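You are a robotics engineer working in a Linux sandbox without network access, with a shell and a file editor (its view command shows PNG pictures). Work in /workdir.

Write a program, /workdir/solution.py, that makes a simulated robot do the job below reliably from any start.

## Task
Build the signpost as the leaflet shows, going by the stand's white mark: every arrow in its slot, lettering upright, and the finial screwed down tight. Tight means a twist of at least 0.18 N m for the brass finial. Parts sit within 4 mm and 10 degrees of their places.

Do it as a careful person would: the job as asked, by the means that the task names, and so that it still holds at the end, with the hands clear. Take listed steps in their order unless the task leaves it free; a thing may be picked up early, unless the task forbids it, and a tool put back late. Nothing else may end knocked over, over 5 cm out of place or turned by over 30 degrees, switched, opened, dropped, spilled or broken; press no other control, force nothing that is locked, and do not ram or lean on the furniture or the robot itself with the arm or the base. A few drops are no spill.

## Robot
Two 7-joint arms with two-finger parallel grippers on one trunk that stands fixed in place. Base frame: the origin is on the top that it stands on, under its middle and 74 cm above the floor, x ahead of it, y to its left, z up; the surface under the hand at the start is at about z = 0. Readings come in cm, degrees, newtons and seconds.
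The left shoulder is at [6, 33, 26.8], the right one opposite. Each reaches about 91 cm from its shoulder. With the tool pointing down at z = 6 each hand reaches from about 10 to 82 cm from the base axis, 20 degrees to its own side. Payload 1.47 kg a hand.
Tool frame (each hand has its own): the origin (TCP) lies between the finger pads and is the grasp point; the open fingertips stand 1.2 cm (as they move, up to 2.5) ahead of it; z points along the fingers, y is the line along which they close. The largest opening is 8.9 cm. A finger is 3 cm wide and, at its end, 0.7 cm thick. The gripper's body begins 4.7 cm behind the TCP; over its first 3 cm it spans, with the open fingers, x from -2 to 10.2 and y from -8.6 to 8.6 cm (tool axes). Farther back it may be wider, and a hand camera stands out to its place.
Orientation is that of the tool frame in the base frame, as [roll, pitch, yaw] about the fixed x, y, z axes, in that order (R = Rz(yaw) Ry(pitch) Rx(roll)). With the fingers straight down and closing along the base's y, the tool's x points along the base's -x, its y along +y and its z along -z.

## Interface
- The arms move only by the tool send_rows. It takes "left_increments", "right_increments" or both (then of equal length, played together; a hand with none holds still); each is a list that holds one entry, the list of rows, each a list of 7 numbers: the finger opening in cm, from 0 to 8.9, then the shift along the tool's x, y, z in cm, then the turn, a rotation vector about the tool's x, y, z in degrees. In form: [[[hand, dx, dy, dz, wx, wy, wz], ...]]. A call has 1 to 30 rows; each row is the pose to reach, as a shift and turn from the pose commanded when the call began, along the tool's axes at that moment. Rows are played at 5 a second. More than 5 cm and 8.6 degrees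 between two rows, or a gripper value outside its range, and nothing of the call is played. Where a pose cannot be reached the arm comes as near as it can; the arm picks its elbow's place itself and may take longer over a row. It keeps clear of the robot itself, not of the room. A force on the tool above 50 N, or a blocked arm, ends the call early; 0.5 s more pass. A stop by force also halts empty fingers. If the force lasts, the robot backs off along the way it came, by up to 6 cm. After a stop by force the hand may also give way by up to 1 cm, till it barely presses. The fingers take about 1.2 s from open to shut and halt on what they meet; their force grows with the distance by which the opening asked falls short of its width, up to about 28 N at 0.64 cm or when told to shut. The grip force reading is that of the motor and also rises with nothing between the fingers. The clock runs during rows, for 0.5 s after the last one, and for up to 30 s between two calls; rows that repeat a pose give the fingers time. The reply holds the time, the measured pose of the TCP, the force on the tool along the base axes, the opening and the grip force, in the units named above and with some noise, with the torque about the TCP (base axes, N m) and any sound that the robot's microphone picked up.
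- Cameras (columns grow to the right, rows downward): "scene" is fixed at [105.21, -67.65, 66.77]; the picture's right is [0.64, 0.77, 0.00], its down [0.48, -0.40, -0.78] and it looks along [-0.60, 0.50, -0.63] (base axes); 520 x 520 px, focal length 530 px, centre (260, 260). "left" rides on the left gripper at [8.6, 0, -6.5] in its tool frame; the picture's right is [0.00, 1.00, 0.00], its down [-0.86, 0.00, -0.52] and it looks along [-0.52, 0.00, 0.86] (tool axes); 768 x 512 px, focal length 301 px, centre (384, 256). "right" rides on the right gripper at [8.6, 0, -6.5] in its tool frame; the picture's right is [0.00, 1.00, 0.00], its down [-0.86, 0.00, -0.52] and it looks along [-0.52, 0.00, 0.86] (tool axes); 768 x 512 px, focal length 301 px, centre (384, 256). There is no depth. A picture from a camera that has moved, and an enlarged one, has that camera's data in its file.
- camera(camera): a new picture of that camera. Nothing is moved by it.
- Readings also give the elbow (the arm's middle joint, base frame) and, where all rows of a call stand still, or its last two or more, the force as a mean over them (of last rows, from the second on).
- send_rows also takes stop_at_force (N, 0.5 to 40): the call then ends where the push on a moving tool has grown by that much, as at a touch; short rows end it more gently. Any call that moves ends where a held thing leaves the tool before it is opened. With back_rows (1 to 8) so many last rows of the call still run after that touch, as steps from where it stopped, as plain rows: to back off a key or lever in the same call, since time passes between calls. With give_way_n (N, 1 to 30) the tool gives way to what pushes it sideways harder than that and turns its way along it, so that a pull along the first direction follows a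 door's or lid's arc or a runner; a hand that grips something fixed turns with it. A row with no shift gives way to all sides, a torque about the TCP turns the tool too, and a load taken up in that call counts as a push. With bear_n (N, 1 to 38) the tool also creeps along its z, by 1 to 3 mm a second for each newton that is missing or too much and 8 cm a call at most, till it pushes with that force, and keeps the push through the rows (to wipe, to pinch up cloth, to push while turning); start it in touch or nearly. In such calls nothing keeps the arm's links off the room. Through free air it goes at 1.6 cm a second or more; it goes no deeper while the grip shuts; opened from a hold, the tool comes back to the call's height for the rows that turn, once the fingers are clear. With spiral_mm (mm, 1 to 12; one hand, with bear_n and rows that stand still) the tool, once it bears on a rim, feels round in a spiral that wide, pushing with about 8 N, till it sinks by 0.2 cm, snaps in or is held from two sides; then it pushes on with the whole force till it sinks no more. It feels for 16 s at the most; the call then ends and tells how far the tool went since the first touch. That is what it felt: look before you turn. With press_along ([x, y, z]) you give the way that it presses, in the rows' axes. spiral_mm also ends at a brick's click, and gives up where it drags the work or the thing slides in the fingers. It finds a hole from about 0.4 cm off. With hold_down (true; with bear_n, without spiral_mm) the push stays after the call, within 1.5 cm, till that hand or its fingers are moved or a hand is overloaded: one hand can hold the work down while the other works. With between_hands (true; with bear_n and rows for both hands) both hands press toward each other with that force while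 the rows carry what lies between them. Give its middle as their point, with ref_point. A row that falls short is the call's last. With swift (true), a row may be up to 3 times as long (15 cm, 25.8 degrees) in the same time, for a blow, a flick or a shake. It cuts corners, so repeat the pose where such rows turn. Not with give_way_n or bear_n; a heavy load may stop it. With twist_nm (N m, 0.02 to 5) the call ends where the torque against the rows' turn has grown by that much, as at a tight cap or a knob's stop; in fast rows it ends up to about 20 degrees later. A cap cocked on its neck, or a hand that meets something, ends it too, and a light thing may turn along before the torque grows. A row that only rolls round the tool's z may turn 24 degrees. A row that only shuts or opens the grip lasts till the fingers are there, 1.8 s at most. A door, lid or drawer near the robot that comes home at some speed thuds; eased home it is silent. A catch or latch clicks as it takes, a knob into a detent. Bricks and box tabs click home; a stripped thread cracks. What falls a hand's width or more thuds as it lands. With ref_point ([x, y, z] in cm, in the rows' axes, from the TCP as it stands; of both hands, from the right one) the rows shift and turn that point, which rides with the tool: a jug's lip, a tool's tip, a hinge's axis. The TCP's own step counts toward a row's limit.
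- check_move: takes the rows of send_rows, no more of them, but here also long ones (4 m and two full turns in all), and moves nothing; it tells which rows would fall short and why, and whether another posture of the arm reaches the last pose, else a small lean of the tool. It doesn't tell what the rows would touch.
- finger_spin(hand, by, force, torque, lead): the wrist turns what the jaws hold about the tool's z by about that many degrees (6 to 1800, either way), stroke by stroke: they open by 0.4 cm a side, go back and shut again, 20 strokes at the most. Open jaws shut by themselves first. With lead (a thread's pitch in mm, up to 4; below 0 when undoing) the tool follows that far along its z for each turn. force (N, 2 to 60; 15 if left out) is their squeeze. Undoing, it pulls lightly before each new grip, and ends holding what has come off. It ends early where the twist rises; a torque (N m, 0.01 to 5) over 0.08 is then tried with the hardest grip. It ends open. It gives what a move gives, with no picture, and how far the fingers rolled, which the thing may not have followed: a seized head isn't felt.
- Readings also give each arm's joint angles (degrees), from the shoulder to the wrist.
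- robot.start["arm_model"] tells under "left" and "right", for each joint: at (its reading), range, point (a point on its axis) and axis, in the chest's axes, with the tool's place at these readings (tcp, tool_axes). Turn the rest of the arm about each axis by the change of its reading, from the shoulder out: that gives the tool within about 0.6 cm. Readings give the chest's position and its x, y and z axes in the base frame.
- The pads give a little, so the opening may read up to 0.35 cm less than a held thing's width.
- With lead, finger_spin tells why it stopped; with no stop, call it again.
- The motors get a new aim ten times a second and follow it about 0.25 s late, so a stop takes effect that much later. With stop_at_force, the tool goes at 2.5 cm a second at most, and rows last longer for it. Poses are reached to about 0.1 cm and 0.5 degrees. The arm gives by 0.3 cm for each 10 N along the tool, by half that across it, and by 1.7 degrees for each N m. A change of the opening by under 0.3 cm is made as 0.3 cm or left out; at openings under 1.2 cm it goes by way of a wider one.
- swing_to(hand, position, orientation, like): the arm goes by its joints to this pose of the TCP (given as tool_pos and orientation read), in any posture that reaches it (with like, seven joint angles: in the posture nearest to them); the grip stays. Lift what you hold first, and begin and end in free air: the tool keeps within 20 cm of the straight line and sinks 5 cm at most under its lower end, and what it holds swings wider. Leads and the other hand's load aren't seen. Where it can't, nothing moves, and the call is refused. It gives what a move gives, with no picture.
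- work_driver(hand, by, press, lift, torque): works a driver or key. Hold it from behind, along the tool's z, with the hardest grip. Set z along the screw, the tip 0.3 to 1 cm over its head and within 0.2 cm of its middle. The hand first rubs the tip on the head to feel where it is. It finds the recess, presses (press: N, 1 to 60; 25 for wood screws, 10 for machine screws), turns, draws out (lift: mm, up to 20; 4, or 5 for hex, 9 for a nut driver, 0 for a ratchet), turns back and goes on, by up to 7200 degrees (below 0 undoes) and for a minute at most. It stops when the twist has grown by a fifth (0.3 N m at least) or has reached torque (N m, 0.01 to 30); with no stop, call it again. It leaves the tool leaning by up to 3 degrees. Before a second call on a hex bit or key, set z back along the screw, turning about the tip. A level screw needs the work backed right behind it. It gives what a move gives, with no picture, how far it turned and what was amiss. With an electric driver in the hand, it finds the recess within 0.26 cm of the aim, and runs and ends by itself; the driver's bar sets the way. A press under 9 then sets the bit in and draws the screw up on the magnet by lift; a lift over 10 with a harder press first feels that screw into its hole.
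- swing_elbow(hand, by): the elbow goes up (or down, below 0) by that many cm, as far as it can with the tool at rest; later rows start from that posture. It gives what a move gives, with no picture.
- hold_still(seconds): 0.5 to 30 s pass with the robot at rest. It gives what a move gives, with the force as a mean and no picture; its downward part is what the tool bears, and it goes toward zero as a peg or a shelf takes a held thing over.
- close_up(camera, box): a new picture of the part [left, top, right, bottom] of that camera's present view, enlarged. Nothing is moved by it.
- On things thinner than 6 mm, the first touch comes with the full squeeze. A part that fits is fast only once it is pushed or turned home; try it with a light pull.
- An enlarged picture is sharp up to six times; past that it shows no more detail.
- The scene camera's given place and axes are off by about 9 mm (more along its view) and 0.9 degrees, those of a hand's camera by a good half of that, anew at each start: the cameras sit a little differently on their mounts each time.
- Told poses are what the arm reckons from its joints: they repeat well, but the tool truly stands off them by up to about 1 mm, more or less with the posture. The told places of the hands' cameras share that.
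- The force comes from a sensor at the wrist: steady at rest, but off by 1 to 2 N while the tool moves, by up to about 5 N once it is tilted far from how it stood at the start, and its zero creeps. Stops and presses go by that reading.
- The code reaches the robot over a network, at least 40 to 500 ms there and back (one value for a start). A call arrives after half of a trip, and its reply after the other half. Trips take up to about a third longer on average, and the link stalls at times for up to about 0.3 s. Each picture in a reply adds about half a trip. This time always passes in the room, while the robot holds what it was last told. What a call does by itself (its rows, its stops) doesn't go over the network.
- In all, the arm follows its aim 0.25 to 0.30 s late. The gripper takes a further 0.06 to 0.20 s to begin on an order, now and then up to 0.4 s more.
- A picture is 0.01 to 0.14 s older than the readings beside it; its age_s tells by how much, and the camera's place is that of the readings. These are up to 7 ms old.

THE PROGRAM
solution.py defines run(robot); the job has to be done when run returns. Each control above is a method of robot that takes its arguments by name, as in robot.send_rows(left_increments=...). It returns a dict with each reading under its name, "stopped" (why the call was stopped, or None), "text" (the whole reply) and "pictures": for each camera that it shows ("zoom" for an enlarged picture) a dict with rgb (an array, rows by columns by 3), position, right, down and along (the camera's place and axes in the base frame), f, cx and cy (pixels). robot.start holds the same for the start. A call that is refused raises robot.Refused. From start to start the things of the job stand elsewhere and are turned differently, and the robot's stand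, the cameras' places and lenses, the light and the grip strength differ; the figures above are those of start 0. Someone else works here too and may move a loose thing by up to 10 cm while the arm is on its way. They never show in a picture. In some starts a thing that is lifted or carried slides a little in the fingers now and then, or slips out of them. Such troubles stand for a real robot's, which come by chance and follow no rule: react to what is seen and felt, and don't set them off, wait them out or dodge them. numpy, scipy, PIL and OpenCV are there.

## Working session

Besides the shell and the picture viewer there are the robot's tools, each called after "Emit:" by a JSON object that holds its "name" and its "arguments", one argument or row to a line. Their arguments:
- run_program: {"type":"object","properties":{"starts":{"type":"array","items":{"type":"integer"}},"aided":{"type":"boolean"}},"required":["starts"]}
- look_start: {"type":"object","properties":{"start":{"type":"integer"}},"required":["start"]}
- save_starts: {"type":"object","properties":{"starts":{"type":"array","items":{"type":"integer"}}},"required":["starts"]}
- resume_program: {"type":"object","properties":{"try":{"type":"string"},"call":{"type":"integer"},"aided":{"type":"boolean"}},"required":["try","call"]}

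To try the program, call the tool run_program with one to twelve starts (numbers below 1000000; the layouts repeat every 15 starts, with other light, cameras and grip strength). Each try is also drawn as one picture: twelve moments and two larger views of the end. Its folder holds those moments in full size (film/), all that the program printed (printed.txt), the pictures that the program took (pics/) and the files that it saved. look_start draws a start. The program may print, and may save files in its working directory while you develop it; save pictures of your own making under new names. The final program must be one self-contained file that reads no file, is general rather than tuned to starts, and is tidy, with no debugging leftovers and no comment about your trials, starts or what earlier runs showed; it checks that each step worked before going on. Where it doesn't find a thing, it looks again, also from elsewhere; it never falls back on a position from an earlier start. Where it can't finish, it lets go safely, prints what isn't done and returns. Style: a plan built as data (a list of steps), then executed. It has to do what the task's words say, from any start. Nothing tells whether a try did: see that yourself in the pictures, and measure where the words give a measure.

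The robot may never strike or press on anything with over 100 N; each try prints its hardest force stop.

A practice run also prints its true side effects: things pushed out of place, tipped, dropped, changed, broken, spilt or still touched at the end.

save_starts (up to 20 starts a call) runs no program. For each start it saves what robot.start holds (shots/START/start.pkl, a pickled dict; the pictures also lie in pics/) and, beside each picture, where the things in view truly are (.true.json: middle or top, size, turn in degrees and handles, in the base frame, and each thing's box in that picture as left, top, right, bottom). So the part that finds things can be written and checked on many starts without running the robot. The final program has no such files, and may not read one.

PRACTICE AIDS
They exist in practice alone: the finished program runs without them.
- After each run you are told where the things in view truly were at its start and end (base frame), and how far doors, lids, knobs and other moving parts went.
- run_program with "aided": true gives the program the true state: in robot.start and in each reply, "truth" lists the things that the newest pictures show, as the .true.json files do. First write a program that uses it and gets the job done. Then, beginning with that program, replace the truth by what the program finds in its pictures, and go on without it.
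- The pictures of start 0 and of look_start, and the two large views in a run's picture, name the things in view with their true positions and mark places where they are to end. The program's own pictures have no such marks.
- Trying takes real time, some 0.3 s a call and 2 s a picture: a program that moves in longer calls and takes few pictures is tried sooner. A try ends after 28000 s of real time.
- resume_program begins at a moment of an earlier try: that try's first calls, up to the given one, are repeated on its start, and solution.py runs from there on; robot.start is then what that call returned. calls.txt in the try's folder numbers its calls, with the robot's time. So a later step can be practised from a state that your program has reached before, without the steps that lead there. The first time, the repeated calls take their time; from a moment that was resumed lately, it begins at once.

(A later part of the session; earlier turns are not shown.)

```bash
cd /workdir && ls dev dev/src && wc -l dev/src/*.py && cat dev/build.sh dev/ed.py dev/spy.py
```

```text
dev:
a.png
b.png
ba.py
ba2.py
build.sh
c.png
cal.pkl
det.sh
e1.py
e10.py
e11.py
e12.py
e2.py
e3.py
e4.py
e5.py
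e6.py
e7.py
e8.py
e9.py
ed.py
lib0.py
m.py
montage.py
mounts.pkl
ov.py
sc0.png
sc1.png
sc2.png
scenes
spy.py
src
t_plan.py
t_side.py
t_survey.py
tscene.py
util.py

dev/src:
00_head.py
10_geometry.py
20_arm.py
30_shapes.py
40_vision.py
45_search.py
48_lettering.py
50_scene.py
60_planner.py
65_plan.py
70_worker.py
80_builder.py
   11 dev/src/00_head.py
  134 dev/src/10_geometry.py
  271 dev/src/20_arm.py
  177 dev/src/30_shapes.py
  176 dev/src/40_vision.py
  201 dev/src/45_search.py
   58 dev/src/48_lettering.py
  122 dev/src/50_scene.py
  274 dev/src/60_planner.py
   31 dev/src/65_plan.py
  168 dev/src/70_worker.py
  211 dev/src/80_builder.py
 1834 total
#!/bin/bash
# build.sh [test file that overrides run]
cd /workdir
: > solution.py
first=1
for f in dev/src/*.py "$@"; do
  [ $first = 1 ] || printf '\n\n' >> solution.py
  first=0; cat $f >> solution.py
done
python3 -m py_compile solution.py && wc -l solution.py
import glob
def F(n): return glob.glob(f'/workdir/dev/src/{n}_*.py')[0]
def sub(n,a,b,new):
    p=F(n); s=open(p).read(); i=s.index(a); j=s.index(b,i+1) if b else len(s); open(p,'w').write(s[:i]+new+s[j:])
def rep(n,a,b):
    p=F(n); s=open(p).read(); assert a in s,a; open(p,'w').write(s.replace(a,b))
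import pickle
np.set_printoptions(suppress=True,linewidth=200,precision=2)
LOG=open('log.txt','w')
def log(*a): print(*a,file=LOG,flush=True)
class Spy:
    def __init__(s,robot): s.r=robot; s.start=robot.start; s.Refused=robot.Refused; s.n=0; s.truth=[]
    def __getattr__(s,name):
        def call(**k):
            s.n+=1; h=k.get('hand') or k.get('camera') or ('left' if 'left_increments' in k else 'right')
            d={a:(np.round(b,1).tolist() if isinstance(b,(list,float)) else b) for a,b in k.items() if 'increments' not in a and a not in('hand','camera','box')}
            if name=='send_rows': R=k[h+'_increments'][0]; d['rows']=len(R); d['last']=np.round(R[-1],2).tolist()
            try: r=getattr(s.r,name)(**k)
            except s.Refused as e: log(s.n,name,h,d,'REFUSED',e); raise
            if 'truth' in r and r.get('pictures'): s.truth.append(r['truth'])
            if name=='close_up': log(s.n,'pic',h,r.get(h+'_tool_pos'),r.get(h+'_orientation'))
            else: log(s.n,name,h,d,'->',r.get(h+'_tool_pos'),r.get(h+'_orientation'),'F',r.get(h+'_ft_force'),'T',r.get(h+'_wrist_torque'),'o',r.get(h+'_opening'),r.get(h+'_grasp_force'),r['stopped'] or '',*[l for l in r['text'].split('\n') if l and not l.split(':')[0] in r])
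            return r
        return call
```

```bash
cd /workdir && cat dev/src/00_head.py dev/src/10_geometry.py dev/src/20_arm.py
```

```text
"""Builds the garden signpost as its leaflet shows."""
import itertools
import time
from dataclasses import dataclass
from functools import lru_cache

import cv2
import numpy as np
from scipy.linalg import block_diag
from scipy.optimize import linear_sum_assignment
from scipy.spatial.transform import Rotation
# ---------------------------------------------------------------- geometry
# A pose is a 4 x 4 matrix.  Lengths are in cm, angles in degrees.

inv = np.linalg.inv
norm = np.linalg.norm
UP = np.array([0.0, 0.0, 1.0])


def shift(x=0.0, y=0.0, z=0.0):
    pose = np.eye(4)
    pose[:3, 3] = x, y, z
    return pose


def turn(x=0.0, y=0.0, z=0.0):
    """The pose that turns by a rotation vector."""
    pose = np.eye(4)
    pose[:3, :3] = cv2.Rodrigues(np.radians([x, y, z]).astype(float))[0]
    return pose


def from_step(step):
    return shift(*step[:3]) @ turn(*step[3:])


def to_step(pose):
    return np.r_[pose[:3, 3], Rotation.from_matrix(pose[:3, :3]).as_rotvec(degrees=True)]


def apply(pose, points):
    return np.asarray(points) @ pose[:3, :3].T + pose[:3, 3]


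def apart(a, b):
    """The distance and the angle between two poses."""
    step = to_step(inv(a) @ b)
    return norm(step[:3]), norm(step[3:])


def carry(pose):
    """The matrix that takes a small step from a pose's own axes to those that the pose is given in."""
    return np.transpose([to_step(pose @ from_step(1e-3 * axis) @ inv(pose)) for axis in np.eye(6)]) * 1e3


def unit(vector):
    return vector / norm(vector)


def level(angle):
    """The level direction with that heading."""
    return np.array([np.cos(np.radians(angle)), np.sin(np.radians(angle)), 0.0])


def heading(vector):
    return np.degrees(np.arctan2(vector[1], vector[0]))


def slant(pose):
    """How far a pose's z leans from the vertical."""
    return np.degrees(np.arccos(np.clip(pose[2, 2], -1, 1)))


def downward(yaw, lean=0.0):
    """The tool pointing down, its camera toward yaw, its body leaning to the camera's side."""
    return turn(z=yaw) @ turn(y=lean) @ turn(x=180)


def away(mask):
    """How many cells each cell of a map lies from the nearest one of the mask."""
    return cv2.distanceTransform(np.uint8(~mask), cv2.DIST_L2, 5)


def box(xs, ys, zs):
    """A box as (pose of its middle, half sizes)."""
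    span = np.array([xs, ys, zs], float)
    return shift(*span.mean(1)), np.abs(span[:, 1] - span[:, 0]) / 2


def moved(pose, boxes):
    return [(pose @ middle, half) for middle, half in boxes]


def corners(boxes):
    signs = np.array(list(itertools.product((-1, 1), repeat=3)))
    return np.concatenate([apply(middle, signs * half) for middle, half in boxes])


def skin(boxes, spacing):
    """Points spread over the faces of boxes."""
    points = []
    for middle, half in boxes:
        axes = [np.linspace(-1, 1, int(2 * h / spacing) + 2) for h in half]
        grid = np.stack(np.meshgrid(*axes), -1).reshape(-1, 3)
        points.append(apply(middle, grid[np.abs(grid).max(1) == 1] * half))
    return np.concatenate(points)


def distances(points, boxes):
    """How far each point lies outside the nearest box (below 0: inside it)."""
    least = np.full(len(points), 99.0)
    for middle, half in boxes:
        over = np.abs((points - middle[:3, 3]) @ middle[:3, :3]) - half
        outside = np.sqrt((np.maximum(over, 0) ** 2).sum(1))
        least = np.minimum(least, outside + np.minimum(over.max(1), 0))
    return least


def crossing(points, rays, middle, half):
    """At which multiples of their rays lines from the points enter and leave a box."""
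    start, rays = (points - middle[:3, 3]) @ middle[:3, :3], rays @ middle[:3, :3] + 1e-9
    near, far = (-half - start) / rays, (half - start) / rays
    enter, leave = np.minimum(near, far), np.maximum(near, far)
    return (np.maximum(np.maximum(enter[..., 0], enter[..., 1]), enter[..., 2]),
            np.minimum(np.minimum(leave[..., 0], leave[..., 1]), leave[..., 2]))


def hidden(points, eye, boxes, slack=0.06):
    """Which points a box hides from the eye."""
    result = np.zeros(len(points), bool)
    if not len(points) or not boxes:
        return result
    centre = points.mean(0)
    sight, middles = eye - centre, np.array([middle[:3, 3] for middle, _ in boxes]) - centre
    aside = norm(middles - np.clip(middles @ sight / (sight @ sight), 0, 1)[:, None] * sight, axis=1)
    near = aside < norm(points - centre, axis=1).max() + norm([half for _, half in boxes], axis=1)
    for middle, half in itertools.compress(boxes, near):
        enter, leave = crossing(points, eye - points, middle, half - slack)
        result |= (enter < leave) & (leave > 0) & (enter < 1)
    return result


def upright(pose):
    """The turn that is nearest to a pose's and has its z along the vertical, up or down."""
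    return turn(z=heading(pose[:3, 0])) @ turn(x=180 * (pose[2, 2] < 0))
# ---------------------------------------------------------------- the arms

WIDE = 8.9
SETTLE = 0.3                                # seconds for the arm to come to rest before a picture
CAMERA_AT = np.array([8.6, 0.0, -6.5])
SIGHT_LEAN = 14.0                           # from the tool's z to the middle of what the fingers leave in view
BEHIND = np.array([-0.707, -0.707, 0.0])    # the way from the robot to the wall at its back
ELBOW_ROOM = 30.0                           # how far that way an elbow may go


class Trouble(Exception):
    """A step went wrong; it may be tried again."""


@lru_cache(maxsize=None)
def hand_boxes(opening):
    """The gripper's shape in the tool's frame; the first ten boxes are the fingers, their ends first."""
    tip, gap = finger_tip(opening), opening / 2
    knuckle = 5.4 + 0.34 * opening
    ends, links = [], []
    for side in (-1, 1):
        ends += [box((-1.55, 1.55), (side * gap, side * (gap + 0.7)), (tip - 4.0, tip)),
                 box((-0.9, 0.9), (side * gap, side * (gap + 1.4)), (tip - 4.0, tip - 0.85))]
        links += [box((-1.6, 1.6), (side * gap, side * (gap + 1.9)), (tip - 5.4, tip - 3.6)),
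                  box((-1.6, 1.6), (side * min(gap, 3.0), side * (gap + 3.6)), (-5.5, tip - 5.2)),
                  box((-0.9, 0.9), (side * 4.0, side * knuckle), (-8.0, tip - 6.0))]
    body = [box((-2.5, 2.5), (-5.0, 5.0), (-8.0, -4.7)),
            box((-3.7, 3.7), (-5.0, 5.0), (-15.0, -8.0)),
            box((-4.2, 4.2), (-5.2, 5.2), (-24.0, -15.0)),
            box((-5.6, -3.0), (-1.7, 1.7), (-11.9, -8.2)),
            box((3.0, 8.0), (-1.0, 1.0), (-12.5, -8.5)),
            box((7.2, 10.8), (-2.2, 2.2), (-9.8, -6.6))]
    return ends + links + body


def finger_tip(opening):
    """How far the fingertips stand ahead of the TCP."""
    return float(np.interp(opening, [0, 1.2, 3, 5, 7, 8.9], [2.45, 2.47, 2.42, 2.2, 1.8, 1.2]))


@lru_cache(maxsize=None)
def hand_points(opening):
    boxes = hand_boxes(opening)
    return np.r_[skin(boxes[:4], 0.35), skin(boxes[4:], 0.85)]


def facing(eye, target, yaw):
    """The tool's pose in which its camera looks from the eye at the target and stands out toward yaw."""
    along = unit(target - eye)
    right = unit(np.cross(along, level(yaw)))
    pose = shift(*eye)
    pose[:3, :3] = np.c_[np.cross(right, along), right, along]
    return pose @ turn(y=SIGHT_LEAN) @ shift(*-CAMERA_AT)


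class Arm:
    """One arm: its readings, its kinematics and its moves."""

    def __init__(self, robot, name, readings):
        self.robot, self.name, self.readings = robot, name, readings
        model = readings["arm_model"][name]
        chest = shift(*readings["chest position"])
        chest[:3, :3] = np.transpose(readings["chest axes"])
        self.zero = np.array(model["at"])
        self.limits = np.array(model["range"])
        self.pivots = apply(chest, model["point"])
        self.axes = np.array(model["axis"]) @ chest[:3, :3].T
        self.axes /= norm(self.axes, axis=1, keepdims=True)
        tool = shift(*model["tcp"])
        tool[:3, :3] = np.transpose(model["tool_axes"])
        self.tool = chest @ tool
        self.aim = self.pose
        self.grip = WIDE
        self.mount = None
        self.load = None                        # the thing in the fingers,
        self.hold, self.span = None, 0.0        # its pose in the tool's frame, and its width between them
        self.lens = View(readings["pictures"][name])
        self.lens.told, self.lens.arm = inv(self.pose) @ self.lens.told, self
        self.neighbour = []                     # the room that the other arm takes while it is parked

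    def reading(self, name):
        return np.array(self.readings[f"{self.name}_{name}"], float)

    @property
    def pose(self):
        pose = shift(*self.reading("tool_pos"))
        pose[:3, :3] = Rotation.from_euler("xyz", self.reading("orientation"), degrees=True).as_matrix()
        return pose

    @property
    def joints(self):
        return self.reading("joint angles")

    @property
    def opening(self):
        return float(self.reading("opening"))

    def forward(self, joints):
        """The tool's pose, and a point and the direction of each joint's axis."""
        link, pivots, axes = np.eye(4), [], []
        for pivot, axis, angle in zip(self.pivots, self.axes, np.radians(joints - self.zero)):
            pivots.append(link[:3, :3] @ pivot + link[:3, 3])
            axes.append(link[:3, :3] @ axis)
            step = np.eye(4)
            step[:3, :3] = cv2.Rodrigues(axis * angle)[0]
            step[:3, 3] = pivot - step[:3, :3] @ pivot
            link = link @ step
        return link @ self.tool, np.array(pivots), np.array(axes)

    def solve(self, pose, joints):
        """Joint angles near these that reach the pose with the elbow up and off the wall."""
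        low, high = self.limits[:, 0] + 9.0, self.limits[:, 1] - 9.0
        low[:4], high[:3] = (-105, -75, -80, 27), (105, 100, 80)
        joints = np.clip(joints, low, high)
        for count in range(40):
            tool, pivots, axes = self.forward(joints)
            twist = cv2.Rodrigues(pose[:3, :3] @ tool[:3, :3].T)[0].ravel()
            miss = np.r_[pose[:3, 3] - tool[:3, 3], 20 * twist]
            slopes = np.radians(np.r_[np.cross(axes, tool[:3, 3] - pivots).T, 20 * axes.T])
            back = pivots[3] @ BEHIND - ELBOW_ROOM
            backing = np.radians(np.cross(axes, pivots[3] - pivots) @ BEHIND) * (np.arange(7) < 3)
            beyond = joints - np.clip(joints, low, high)
            rows = np.r_[slopes, [backing * 0.2 * (back > 0)], np.diag(0.3 * (beyond != 0)),
                         [np.eye(7)[2] * 0.003], np.eye(7) * 0.012]
            wants = np.r_[miss, -0.2 * max(back, 0), -0.3 * beyond, -0.003 * joints[2], np.zeros(7)]
            step = np.linalg.solve(rows.T @ rows, rows.T @ wants)
            joints = joints + step * min(1.0, 25 / (np.abs(step).max() + 1e-9))
            if np.abs(step).max() < 0.1 or (count > 15 and norm(miss) > 3):
                break
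        return joints if norm(miss) < 0.15 and back < 1.0 and np.abs(beyond).max() < 1.5 else None

    def postures(self, pose):
        """Yields the usual postures that reach a pose, the least twisted wrist first."""
        way = pose[:3, 3] - 20 * pose[:3, 2] - self.pivots[0]
        seed = np.array([heading(way) * self.axes[0, 2], 0.0, 0.0, 100.0, 0.0, 80.0, 0.0])
        tool, _, axes = self.forward(seed)
        roll = (heading(pose[:3, 1]) - heading(tool[:3, 1])) * np.sign(axes[6, 2])
        roll = (roll + 180) % 360 - 180
        for seed[6] in [roll] + [roll - 360 * np.sign(roll)] * int(abs(roll) > 110):
            joints = self.solve(pose, seed)
            if joints is not None:
                yield joints

    def links(self, joints):
        """The ends of the arm's links from the shoulder to the wrist."""
        pivots = self.forward(joints)[1]
        return [(pivots[a], pivots[b]) for a, b in ((1, 3), (3, 5), (5, 6))]

    def bulk(self, joints):
        """The room that the arm takes, as boxes."""
        boxes = moved(self.forward(joints)[0], hand_boxes(WIDE))
        for start, end in [(self.pivots[0] * [1, 1, 0], self.pivots[0]), *self.links(joints)]:
            pose = shift(*start) @ turn(z=heading(end - start)) @ turn(y=np.degrees(np.arccos(unit(end - start)[2])))
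            boxes += moved(pose, [box((-5.5, 5.5), (-5.5, 5.5), (-3, norm(end - start) + 4))])
        return boxes

    def leeway(self, joints, room):
        """By how much the arm's links keep off the boxes and the other arm, and its hand off the robot."""
        bones = np.concatenate([np.linspace(*ends, 7) for ends in self.links(joints)])
        hand = apply(self.forward(joints)[0], corners(hand_boxes(3.0)[10:]))
        return min(distances(bones, room).min() - 7.5, distances(bones, self.neighbour).min() - 9.5,
                   distances(hand, self.neighbour + TRUNK).min() - 2.5)

    def follow(self, poses, joints, room):
        """The posture at the last of the poses, if the arm can go through them clear of the boxes; else None."""
        for pose in poses:
            joints = self.solve(pose, joints)
            if joints is None or self.leeway(joints, room) < 0:
                return None
        return joints

    def reaches(self, tools):
        """For each of many poses, whether its wrist is near enough to the shoulder."""
        wrist = apply(inv(self.tool), self.pivots[5])
        length = norm(self.pivots[3] - self.pivots[1]) + norm(self.pivots[5] - self.pivots[3]) + norm(wrist[:2])
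        return norm(tools[..., :3, 3] + wrist[2] * tools[..., :3, 2] - self.pivots[1], axis=-1) < length

    @property
    def reluctance(self):
        """What it costs to use this arm."""
        return 1.5 * (self.name == "left") + 2.0 * (self.mount is None)

    def load_points(self):
        return apply(self.hold, self.load.shape.hull) if self.load else np.zeros((0, 3))

    def note(self, reply):
        self.readings.update({key: value for key, value in reply.items() if key != "pictures"})
        return reply

    def rows_to(self, poses, stride=3.5):
        """Rows that lead through the poses in straight lines, each with the pose that it reaches."""
        path, last = [], self.aim
        for pose in poses:
            step = to_step(inv(last) @ pose)
            count = int(max(1, np.ceil(norm(step[:3]) / stride), np.ceil(norm(step[3:]) / 7)))
            path += [last @ from_step(step * k / count) for k in range(1, count + 1)]
            last = pose
        return path

    def rows(self, path):
        rows = [[float(self.grip), *map(float, to_step(inv(self.aim) @ pose))] for pose in path]
        return {f"{self.name}_increments": [rows]}

    def move(self, *poses, stride=3.5, **options):
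        """Goes through the poses; returns why it was stopped, or None."""
        path = self.rows_to(poses, stride)
        for first in range(0, len(path), 30):
            piece, before = path[first:first + 30], self.aim
            reply = self.note(self.robot.send_rows(**self.rows(piece), **options))
            self.aim = piece[-1]
            distance, angle = apart(self.aim, self.pose)
            if reply["stopped"]:
                self.aim = self.pose
                return reply["stopped"]
            if "out of reach" in reply["text"] and (distance > 0.5 or angle > 3):
                self.aim = self.pose
                return "out of reach"
            if apart(before, self.aim)[0] > 2.0 and (distance > 0.1 or angle > 0.4):
                self.aim = self.aim @ from_step(0.7 * to_step(inv(self.aim) @ self.pose))
        return None

    def go(self, *poses, **options):
        """A move through free air."""
        stopped = self.move(*poses, **options)
        if stopped:
            raise Trouble(f"the {self.name} arm was stopped: {stopped}")

    def swing(self, pose, joints):
        """Goes to a pose by the joints; tells whether the robot found a way."""
        angles = Rotation.from_matrix(pose[:3, :3]).as_euler("xyz", degrees=True)
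        try:
            reply = self.note(self.robot.swing_to(hand=self.name, position=pose[:3, 3].tolist(),
                                                  orientation=angles.tolist(), like=joints.tolist()))
        except self.robot.Refused:
            return False
        self.aim = self.pose if reply["stopped"] else pose
        if reply["stopped"]:
            raise Trouble(f"the {self.name} arm was stopped: {reply['stopped']}")
        return True

    def swing_by(self, vias, pose, joints):
        return all(self.swing(self.forward(via)[0], via) for via in vias) and self.swing(pose, joints)

    def picture(self, target, width):
        """A view that spans the width about a point."""
        time.sleep(SETTLE)
        pixel, depth = self.lens.project(apply(inv(self.pose), target))
        size = np.clip(width * self.lens.f / depth, 128, self.lens.size[0]) * np.array([1, 2 / 3])
        corner = np.clip(pixel - size / 2, 0, self.lens.size - size)
        reply = self.note(self.robot.close_up(camera=self.name, box=np.r_[corner, corner + size].round().tolist()))
        return View(reply["pictures"]["zoom"], self, moved(self.pose, hand_boxes(round(self.opening, 1))[:10]))

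        self.grip = min(max(opening, 0.0), WIDE)
        self.note(self.robot.send_rows(**self.rows([self.aim] * 3)))

    def can_go(self, *poses):
        reply = self.robot.check_move(**self.rows(self.rows_to(poses)))
        return f"{self.name} hand would fall short" not in reply["text"]

    def ease_down(self, pose, point):
        """Comes down to a pose till a point in the tool's frame is exactly over its place."""
        aim = pose
        for _ in range(4):
            self.go(shift(z=1.0) @ aim, aim, stride=0.5)
            miss = (apply(pose, point) - apply(self.pose, point)) * [1, 1, 0]
            twist = to_step(pose @ inv(self.pose))[3:]
            if norm(miss) < 0.013 and norm(twist) < 0.5:
                break
            pivot = shift(*apply(aim, point))
            aim = shift(*miss) @ pivot @ turn(*twist * (norm(twist) > 0.3)) @ inv(pivot) @ aim
```

```bash
cd /workdir && cat dev/src/30_shapes.py dev/src/50_scene.py
```

```text
# ---------------------------------------------------------------- the shapes of the things

FOOT_TOP, POST_TOP, STUD_TOP, POST_HALF = 3.4, 20.8, 23.1, 0.687
COLLAR_HEIGHT, BLOCK_HEIGHT, BOARD_TOP = 4.0, 3.4, 1.7
SLOT_FLOOR = -1.1           # from a block's middle
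ARROW_OUT = 6.3             # from the post's axis to a seated arrow's middle
BALL_AT, BALL_RADIUS = 0.37, 1.32


def loop(points):
    return list(zip(points, points[1:] + points[:1]))


def prism(outline, low, high):
    """The edges of an upright prism."""
    rims = [loop([(x, y, z) for x, y in outline]) for z in (low, high)]
    return rims[0] + rims[1] + [((x, y, low), (x, y, high)) for x, y in outline]


def square(half):
    return [(half, half), (-half, half), (-half, -half), (half, -half)]


def disc(radius, low, high):
    """Boxes that together cover a disc."""
    slab = [box((-radius, radius), (-0.27 * radius, 0.27 * radius), (low, high))]
    return [moved(turn(z=angle), slab)[0] for angle in range(0, 180, 30)]


class Shape:
    """What a kind of thing looks like: straight edges, a turned profile, and the room that it takes."""

    def __init__(self, edges=(), solids=(), profile=None, rings=(), ball=None, bulk=None, spacing=0.3):
        self.solids, self.rings, self.ball, self.spacing = list(solids), rings, ball, spacing
        self.profile = None if profile is None else np.array(profile, float)
        self.bulk = bulk or self.solids
        self.hull = corners(self.bulk)
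        if profile is not None:
            self.hull = np.concatenate([self.circle(z * UP, UP, radius)[0] for radius, z in profile])
        points, tangents = [np.zeros((0, 3))], [np.zeros((0, 3))]
        for a, b in np.array(edges, float):
            count = int(np.clip(norm(b - a) / spacing, 1, 40) + 0.5)
            points.append(a + (np.arange(count)[:, None] + 1) / (count + 1) * (b - a))
            tangents.append(np.tile((b - a) / norm(b - a), (count, 1)))
        for radius, z in rings:
            ring = self.circle(np.array([0, 0, z]), UP, radius)
            points.append(ring[0])
            tangents.append(ring[1])
        self.points, self.tangents = np.concatenate(points), np.concatenate(tangents)

    def circle(self, centre, axis, radius):
        count = int(np.clip(6.3 * radius / self.spacing, 12, 60))
        angles = np.arange(count)[:, None] * 2 * np.pi / count
        u = np.cross(axis, [0.8, 0.6, 0.01])
        u /= norm(u)
        spokes = np.cos(angles) * u + np.sin(angles) * np.cross(axis, u)
        return centre + radius * spokes, np.cross(axis, spokes)

    def contours(self, eye):
        """The outlines of round faces as the eye sees them."""
        for (radius, low), (upper_radius, high) in zip(self.rings, self.rings[1:]):
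            if radius == upper_radius and norm(eye[:2]) > radius:
                heights = np.linspace(low, high, int((high - low) / self.spacing) + 3)[1:-1, None]
                for side in (-1, 1):
                    angle = np.arctan2(eye[1], eye[0]) + side * np.arccos(radius / norm(eye[:2]))
                    yield radius * np.array([np.cos(angle), np.sin(angle), 0]) + heights * UP, 0 * heights + UP
        if self.ball:
            centre, radius = self.ball[0] * UP, self.ball[1]
            way, sine = (eye - centre) / norm(eye - centre), radius / norm(eye - centre)
            yield self.circle(centre + way * radius * sine, way, radius * np.sqrt(1 - sine ** 2))

    def outline(self, eye):
        """Points and directions of the edges that the eye sees, all in the shape's frame."""
        pieces = [(self.points, self.tangents), *self.contours(eye)]
        points, tangents = (np.concatenate(column) for column in zip(*pieces))
        covered = hidden(points, eye, self.solids, 0.015)
        if self.profile is not None:
            rays = (eye - points) / norm(eye - points, axis=1, keepdims=True)
            walk = points + np.geomspace(0.1, 6, 14)[:, None, None] * rays
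            radius = np.interp(walk[..., 2], self.profile[:, 1], self.profile[:, 0], left=0, right=0)
            covered |= (norm(walk[..., :2], axis=2) < radius - 0.015).any(0)
        return points[~covered], tangents[~covered]


def arrow_shape(head=-4.255, shoulder=-3.785, point=3.42, neck=0.302):
    end, tip, side, top = -4.75, 4.75, 0.6, 1.3
    half = [(point, side), (shoulder, side), (shoulder, neck), (head, neck), (head, side), (end, side)]
    outline = half + [(x, -y) for x, y in half[::-1]]
    edges = prism(outline, -top, top)
    edges = [edge for edge in edges if not (edge[0][0] == edge[1][0] == point and edge[0][2] != edge[1][2])]
    edges += [((point, y, z), (tip, y, 0)) for y in (-side, side) for z in (-top, top)]
    edges += [((tip, -side, 0), (tip, side, 0))]
    solids = [box((end, head), (-side, side), (-top, top)), box((head, shoulder), (-neck, neck), (-top, top)),
              box((shoulder, point), (-side, side), (-top, top)),
              (shift(point) @ turn(y=45), np.array([0.85, side, 0.85]))]
    return Shape(edges, solids)


def block_shape(hole=0.734, lip=2.085, back=1.515, neck=0.337, wide=0.635, floor=SLOT_FLOOR):
    half, top = 2.5, BLOCK_HEIGHT / 2
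    slot = [(half, -neck), (lip, -neck), (lip, -wide), (back, -wide), (back, wide), (lip, wide), (lip, neck),
            (half, neck)]
    rim = [(half, -half)] + slot + [(half, half)]
    side = [((*a, top), (*b, top)) for a, b in zip(rim, rim[1:])]
    side += [((half, y, floor), (half, y, top)) for y in (-neck, neck)]
    side += [((half, -neck, floor), (half, neck, floor)), ((half, -half, -top), (half, half, -top)),
             ((half, half, -top), (half, half, top)), ((hole, -hole, top), (hole, hole, top)),
             ((hole, -hole, -top), (hole, hole, -top))]
    walls = [box((hole, back), (-half, half), (-top, top)), box((wide, half), (wide, half), (-top, top)),
             box((lip, half), (neck, half), (-top, top)), box((lip, half), (-half, -neck), (-top, top)),
             box((hole, half), (-half, half), (-top, floor))]
    walls[0] = box((hole, back), (-back, back), (-top, top))
    quarters = [turn(z=angle) for angle in (0, 90, 180, 270)]
    return Shape([apply(quarter, edge) for quarter in quarters for edge in side],
                 [wall for quarter in quarters for wall in moved(quarter, walls)],
                 bulk=[box((-half, half), (-half, half), (-top, top))])


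def collar_shape(half=1.49, hole=0.76):
    top = COLLAR_HEIGHT / 2
    edges = prism(square(half), -top, top) + prism(square(hole), -top, top)[:8]
    wall = [box((hole, half), (-half, half), (-top, top))]
    return Shape(edges, [moved(turn(z=angle), wall)[0] for angle in (0, 90, 180, 270)],
                 bulk=[box((-1.5, 1.5), (-1.5, 1.5), (-top, top))])


def roof_shape(radius=2.9, rim=0.2, hole=0.35):
    return Shape(profile=[(radius, -0.7), (radius, rim), (hole, 0.7)],
                 rings=[(hole, -0.7), (radius, -0.7), (radius, rim), (hole, 0.7)], bulk=disc(radius, -0.7, 0.5))


def finial_shape(radius=1.1, neck=-0.65, ball_at=BALL_AT, ball=BALL_RADIUS):
    heights = np.linspace(neck + 0.01, ball_at + ball, 24)
    profile = [(radius, -1.65), (radius, neck)]
    profile += [(np.sqrt(max(ball ** 2 - (z - ball_at) ** 2, 0)), z) for z in heights]
    return Shape(profile=profile, rings=[(0.3, -1.65), (radius, -1.65), (radius, neck)], ball=(ball_at, ball),
                 bulk=disc(radius, -1.65, 1.5)[::2] + disc(ball, -0.3, 1.0)[1::2], spacing=0.2)


def stand_shape(plate=7.47, plate_top=1.03, wood=6.78, rim=2.79):
    mark = [(x, y, FOOT_TOP + 0.04) for x, y in ((5.87, 0), (2.585, 2.365), (2.585, -2.365))]
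    post = box((-POST_HALF, POST_HALF), (-POST_HALF, POST_HALF), (FOOT_TOP, POST_TOP))
    profile = [(plate, 0), (plate, plate_top), (wood, plate_top + 0.001), (wood, rim), (6.0, FOOT_TOP),
               (0.3, FOOT_TOP + 0.001), (0.3, STUD_TOP - 0.14)]
    rings = [(plate, 0), (plate, plate_top), (wood, plate_top), (wood, rim), (0.3, POST_TOP), (0.3, STUD_TOP - 0.14)]
    return Shape(loop(mark) + prism(square(POST_HALF), FOOT_TOP, POST_TOP), [post], profile, rings,
                 bulk=[post, box((-0.3, 0.3), (-0.3, 0.3), (POST_TOP, STUD_TOP))] + disc(plate, 0, FOOT_TOP))


def tip_shape(length=5.0):
    """The upper end of the stand's post, in the stand's frame."""
    low = POST_TOP - length
    edges = [edge for edge in prism(square(POST_HALF), low, POST_TOP) if max(edge[0][2], edge[1][2]) > low]
    return Shape(edges, [box((-POST_HALF, POST_HALF), (-POST_HALF, POST_HALF), (low, POST_TOP))],
                 [(0.3, POST_TOP), (0.3, STUD_TOP - 0.14)], [(0.3, POST_TOP), (0.3, STUD_TOP - 0.14)], spacing=0.1)


def board_shape(length=13.49, width=10.98):
    rim = [(length, width), (-length, width), (-length, -width), (length, -width)]
    return Shape(prism(rim, 0, BOARD_TOP), [box((-length, length), (-width, width), (0, BOARD_TOP))], spacing=0.8)


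def leaflet_shape(half=21.0, length=29.9, margin=20.1, low=0.75, high=26.15):
    """A sheet that leans back on a prop, its printed side toward its x."""
    sheet = shift(9.65, 0, 0.7) @ turn(y=-30)
    lines = loop([(0, half, 0), (0, half, length), (0, -half, length), (0, -half, 0)])
    lines += [((0, y, low), (0, y, high)) for y in np.linspace(-margin, margin, 5)]
    lines += [((0, -margin, z), (0, margin, z)) for z in np.linspace(low, high, 3)]
    solids = moved(sheet, [box((-1.5, -0.1), (-half, half), (-0.7, length))])
    return Shape([apply(sheet, line) for line in lines], solids,
                 bulk=solids + [box((-9.7, -3), (-half, half), (0, 21))], spacing=1.2)


TRUNK = [box((-2.4, 2.4), (-2.4, 2.4), (0, 120)), box((-12, 6.3), (-3.3, 3.3), (0, 11)), *disc(5.5, 0, 6)]
SHAPES = {"arrow": arrow_shape(), "block": block_shape(), "collar": collar_shape(), "roof": roof_shape(),
          "finial": finial_shape(), "stand": stand_shape(), "tip": tip_shape(), "board": board_shape(),
          "leaflet": leaflet_shape()}
# ---------------------------------------------------------------- what is on the table

COUNTS = {"board": 2, "block": 4, "arrow": 9, "roof": 1, "collar": 1, "finial": 1}
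# The rounds of a search: which kinds, how many of their ways to lie, whether tipped too, and the score asked.
SEARCHES = [(["board"], 1, False, 0.45), (PARTS[:4], 1, False, 0.68), (PARTS, 3, False, 0.68),
            (PARTS, 3, True, 0.6), (PARTS, 3, True, 0.42)]


@dataclass(eq=False)
class Thing:
    kind: str
    pose: np.ndarray
    sure: bool = True           # whether its pose is beyond doubt, an arrow's top and bottom included
    colour: str = ""
    seat: np.ndarray = None     # its pose in the stand's frame, once it is on the stand

    def __str__(self):
        return f"{self.colour} {self.kind}".strip()

    @property
    def shape(self):
        return SHAPES[self.kind]

    @property
    def at(self):
        return self.pose[:3, 3]


class Scene:
    """The things as they were last seen."""

    def __init__(self):
        self.things = []
        self.mirages = []       # what looked like a part, but was none when seen closely

    def all(self, *kinds):
        return [thing for thing in self.things if thing.kind in kinds]

    def loose(self, *kinds):
        return [thing for thing in self.all(*kinds) if thing.seat is None]

    @property
    def stand(self):
        return next(iter(self.all("stand")), None)

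    def put_stand(self, pose):
        self.stand.pose = pose
        for thing in self.things:
            if thing.seat is not None:
                thing.pose = pose @ thing.seat

    def bulk(self, *but):
        """The room that is taken, as boxes."""
        return TRUNK + [part for thing in self.things if thing not in but
                        for part in moved(thing.pose, thing.shape.bulk)]

    def tall(self, *but):
        """The boxes that an arm's links might meet."""
        return [part for part in self.bulk(*but) if corners([part])[:, 2].max() > 6.5]

    def blinds(self, pose, *but):
        """The boxes that may hide a thing at that pose."""
        near = [thing for thing in self.things if thing not in but and
                (thing.kind in ("stand", "board", "leaflet") or norm(thing.at - pose[:3, 3]) < 14 + thing.at[2])]
        return TRUNK[:2] + [part for thing in near for part in moved(thing.pose, thing.shape.bulk)]

    def lacking(self, kind):
        return COUNTS[kind] - len(self.all(kind))

    def fits_in(self, kind, pose):
        """Whether a thing could be there, with all the others where they are."""
        if any(mirage.kind == kind and norm(mirage.at - pose[:3, 3]) < 1.5 for mirage in self.mirages):
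            return False
        inner = apply(pose, 0.7 * SHAPES[kind].hull)
        inner = np.r_[inner, (inner + pose[:3, 3]) / 2, [pose[:3, 3]]]
        return inner[:, 2].min() > -0.1 and distances(inner, self.bulk()).min() > -0.1

    def confirm(self, thing, views, radius=0.5):
        """Fits a thing that was seen before; returns the fit."""
        others = self.blinds(thing.pose, thing)
        if thing.kind not in PARTS:
            return align(thing.shape, thing.pose, views, radius, others, slack=(0.3, 0.3, 0.05, 0.05, 0.05, 1.5),
                         reaches=(0.4, 0.3, 0.2, 0.12))
        found = align(thing.shape, thing.pose, views, radius, others, slack=(0.3, 0.3, 0.3, 3, 3, 3))
        return found if thing.seat is not None else laid_flat(thing.kind, found, views, others)

    def discover(self, views):
        """Searches the views for the things that are lacking, the plainly lying ones first."""
        for kinds, ways, tipped, enough in SEARCHES:
            kinds, boards = [kind for kind in kinds if self.lacking(kind)], self.all("board")
            if not kinds:
                continue
            space = EdgeSpace(views, 0.3, [board.pose for board in boards], self.bulk(*boards))
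            candidates = [(kind, refine(kind, pose, views, self.blinds(pose)))
                          for kind in kinds for lying in LYING[kind][:ways]
                          for pose in space.peaks(kind, lying, tipped, self.lacking(kind) + len(self.mirages) + 2)]
            for kind, found in sorted(candidates, key=lambda candidate: -candidate[1].score):
                if found.score > enough and self.lacking(kind) and self.fits_in(kind, found.pose):
                    plain = kind != "arrow" and found.score > 0.72 and slant(found.pose) < 1
                    self.things.append(Thing(kind, found.pose, sure=plain or kind == "board"))

    def name_arrows(self, views):
        """Gives the arrows that have no colour yet those that are left over."""
        arrows = [arrow for arrow in self.all("arrow") if not arrow.colour]
        colours = [colour for colour in ARROWS if all(arrow.colour != colour for arrow in self.all("arrow"))]
        wood = np.mean([paint(*moved(board.pose, board.shape.bulk)[0], views, self.bulk(board))
                        for board in self.all("board")], axis=0)
        paints = [paint(arrow.pose, (4.7, 0.6, 1.3), views, self.blinds(arrow.pose, arrow)) - wood for arrow in arrows]
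        gaps = np.array([[norm(seen - ARROWS[colour][1]) for colour in colours] for seen in paints])
        for row, column in zip(*linear_sum_assignment(gaps)) if arrows else ():
            arrows[row].colour = colours[column]

    def settle(self, thing, views):
        """Makes sure of a part from close views; an arrow's word tells its top from its bottom."""
        others = self.blinds(thing.pose, thing)
        found = refine(thing.kind, thing.pose, views, others)
        if found.score < 0.58:
            return
        thing.pose, thing.sure = found.pose, True
        if thing.kind == "arrow":
            margin = uprightness(ARROWS[thing.colour][0], thing.pose, views, others)
            thing.pose, thing.sure = thing.pose @ turn(x=180 * (margin < 0)), abs(margin) > 0.3
```

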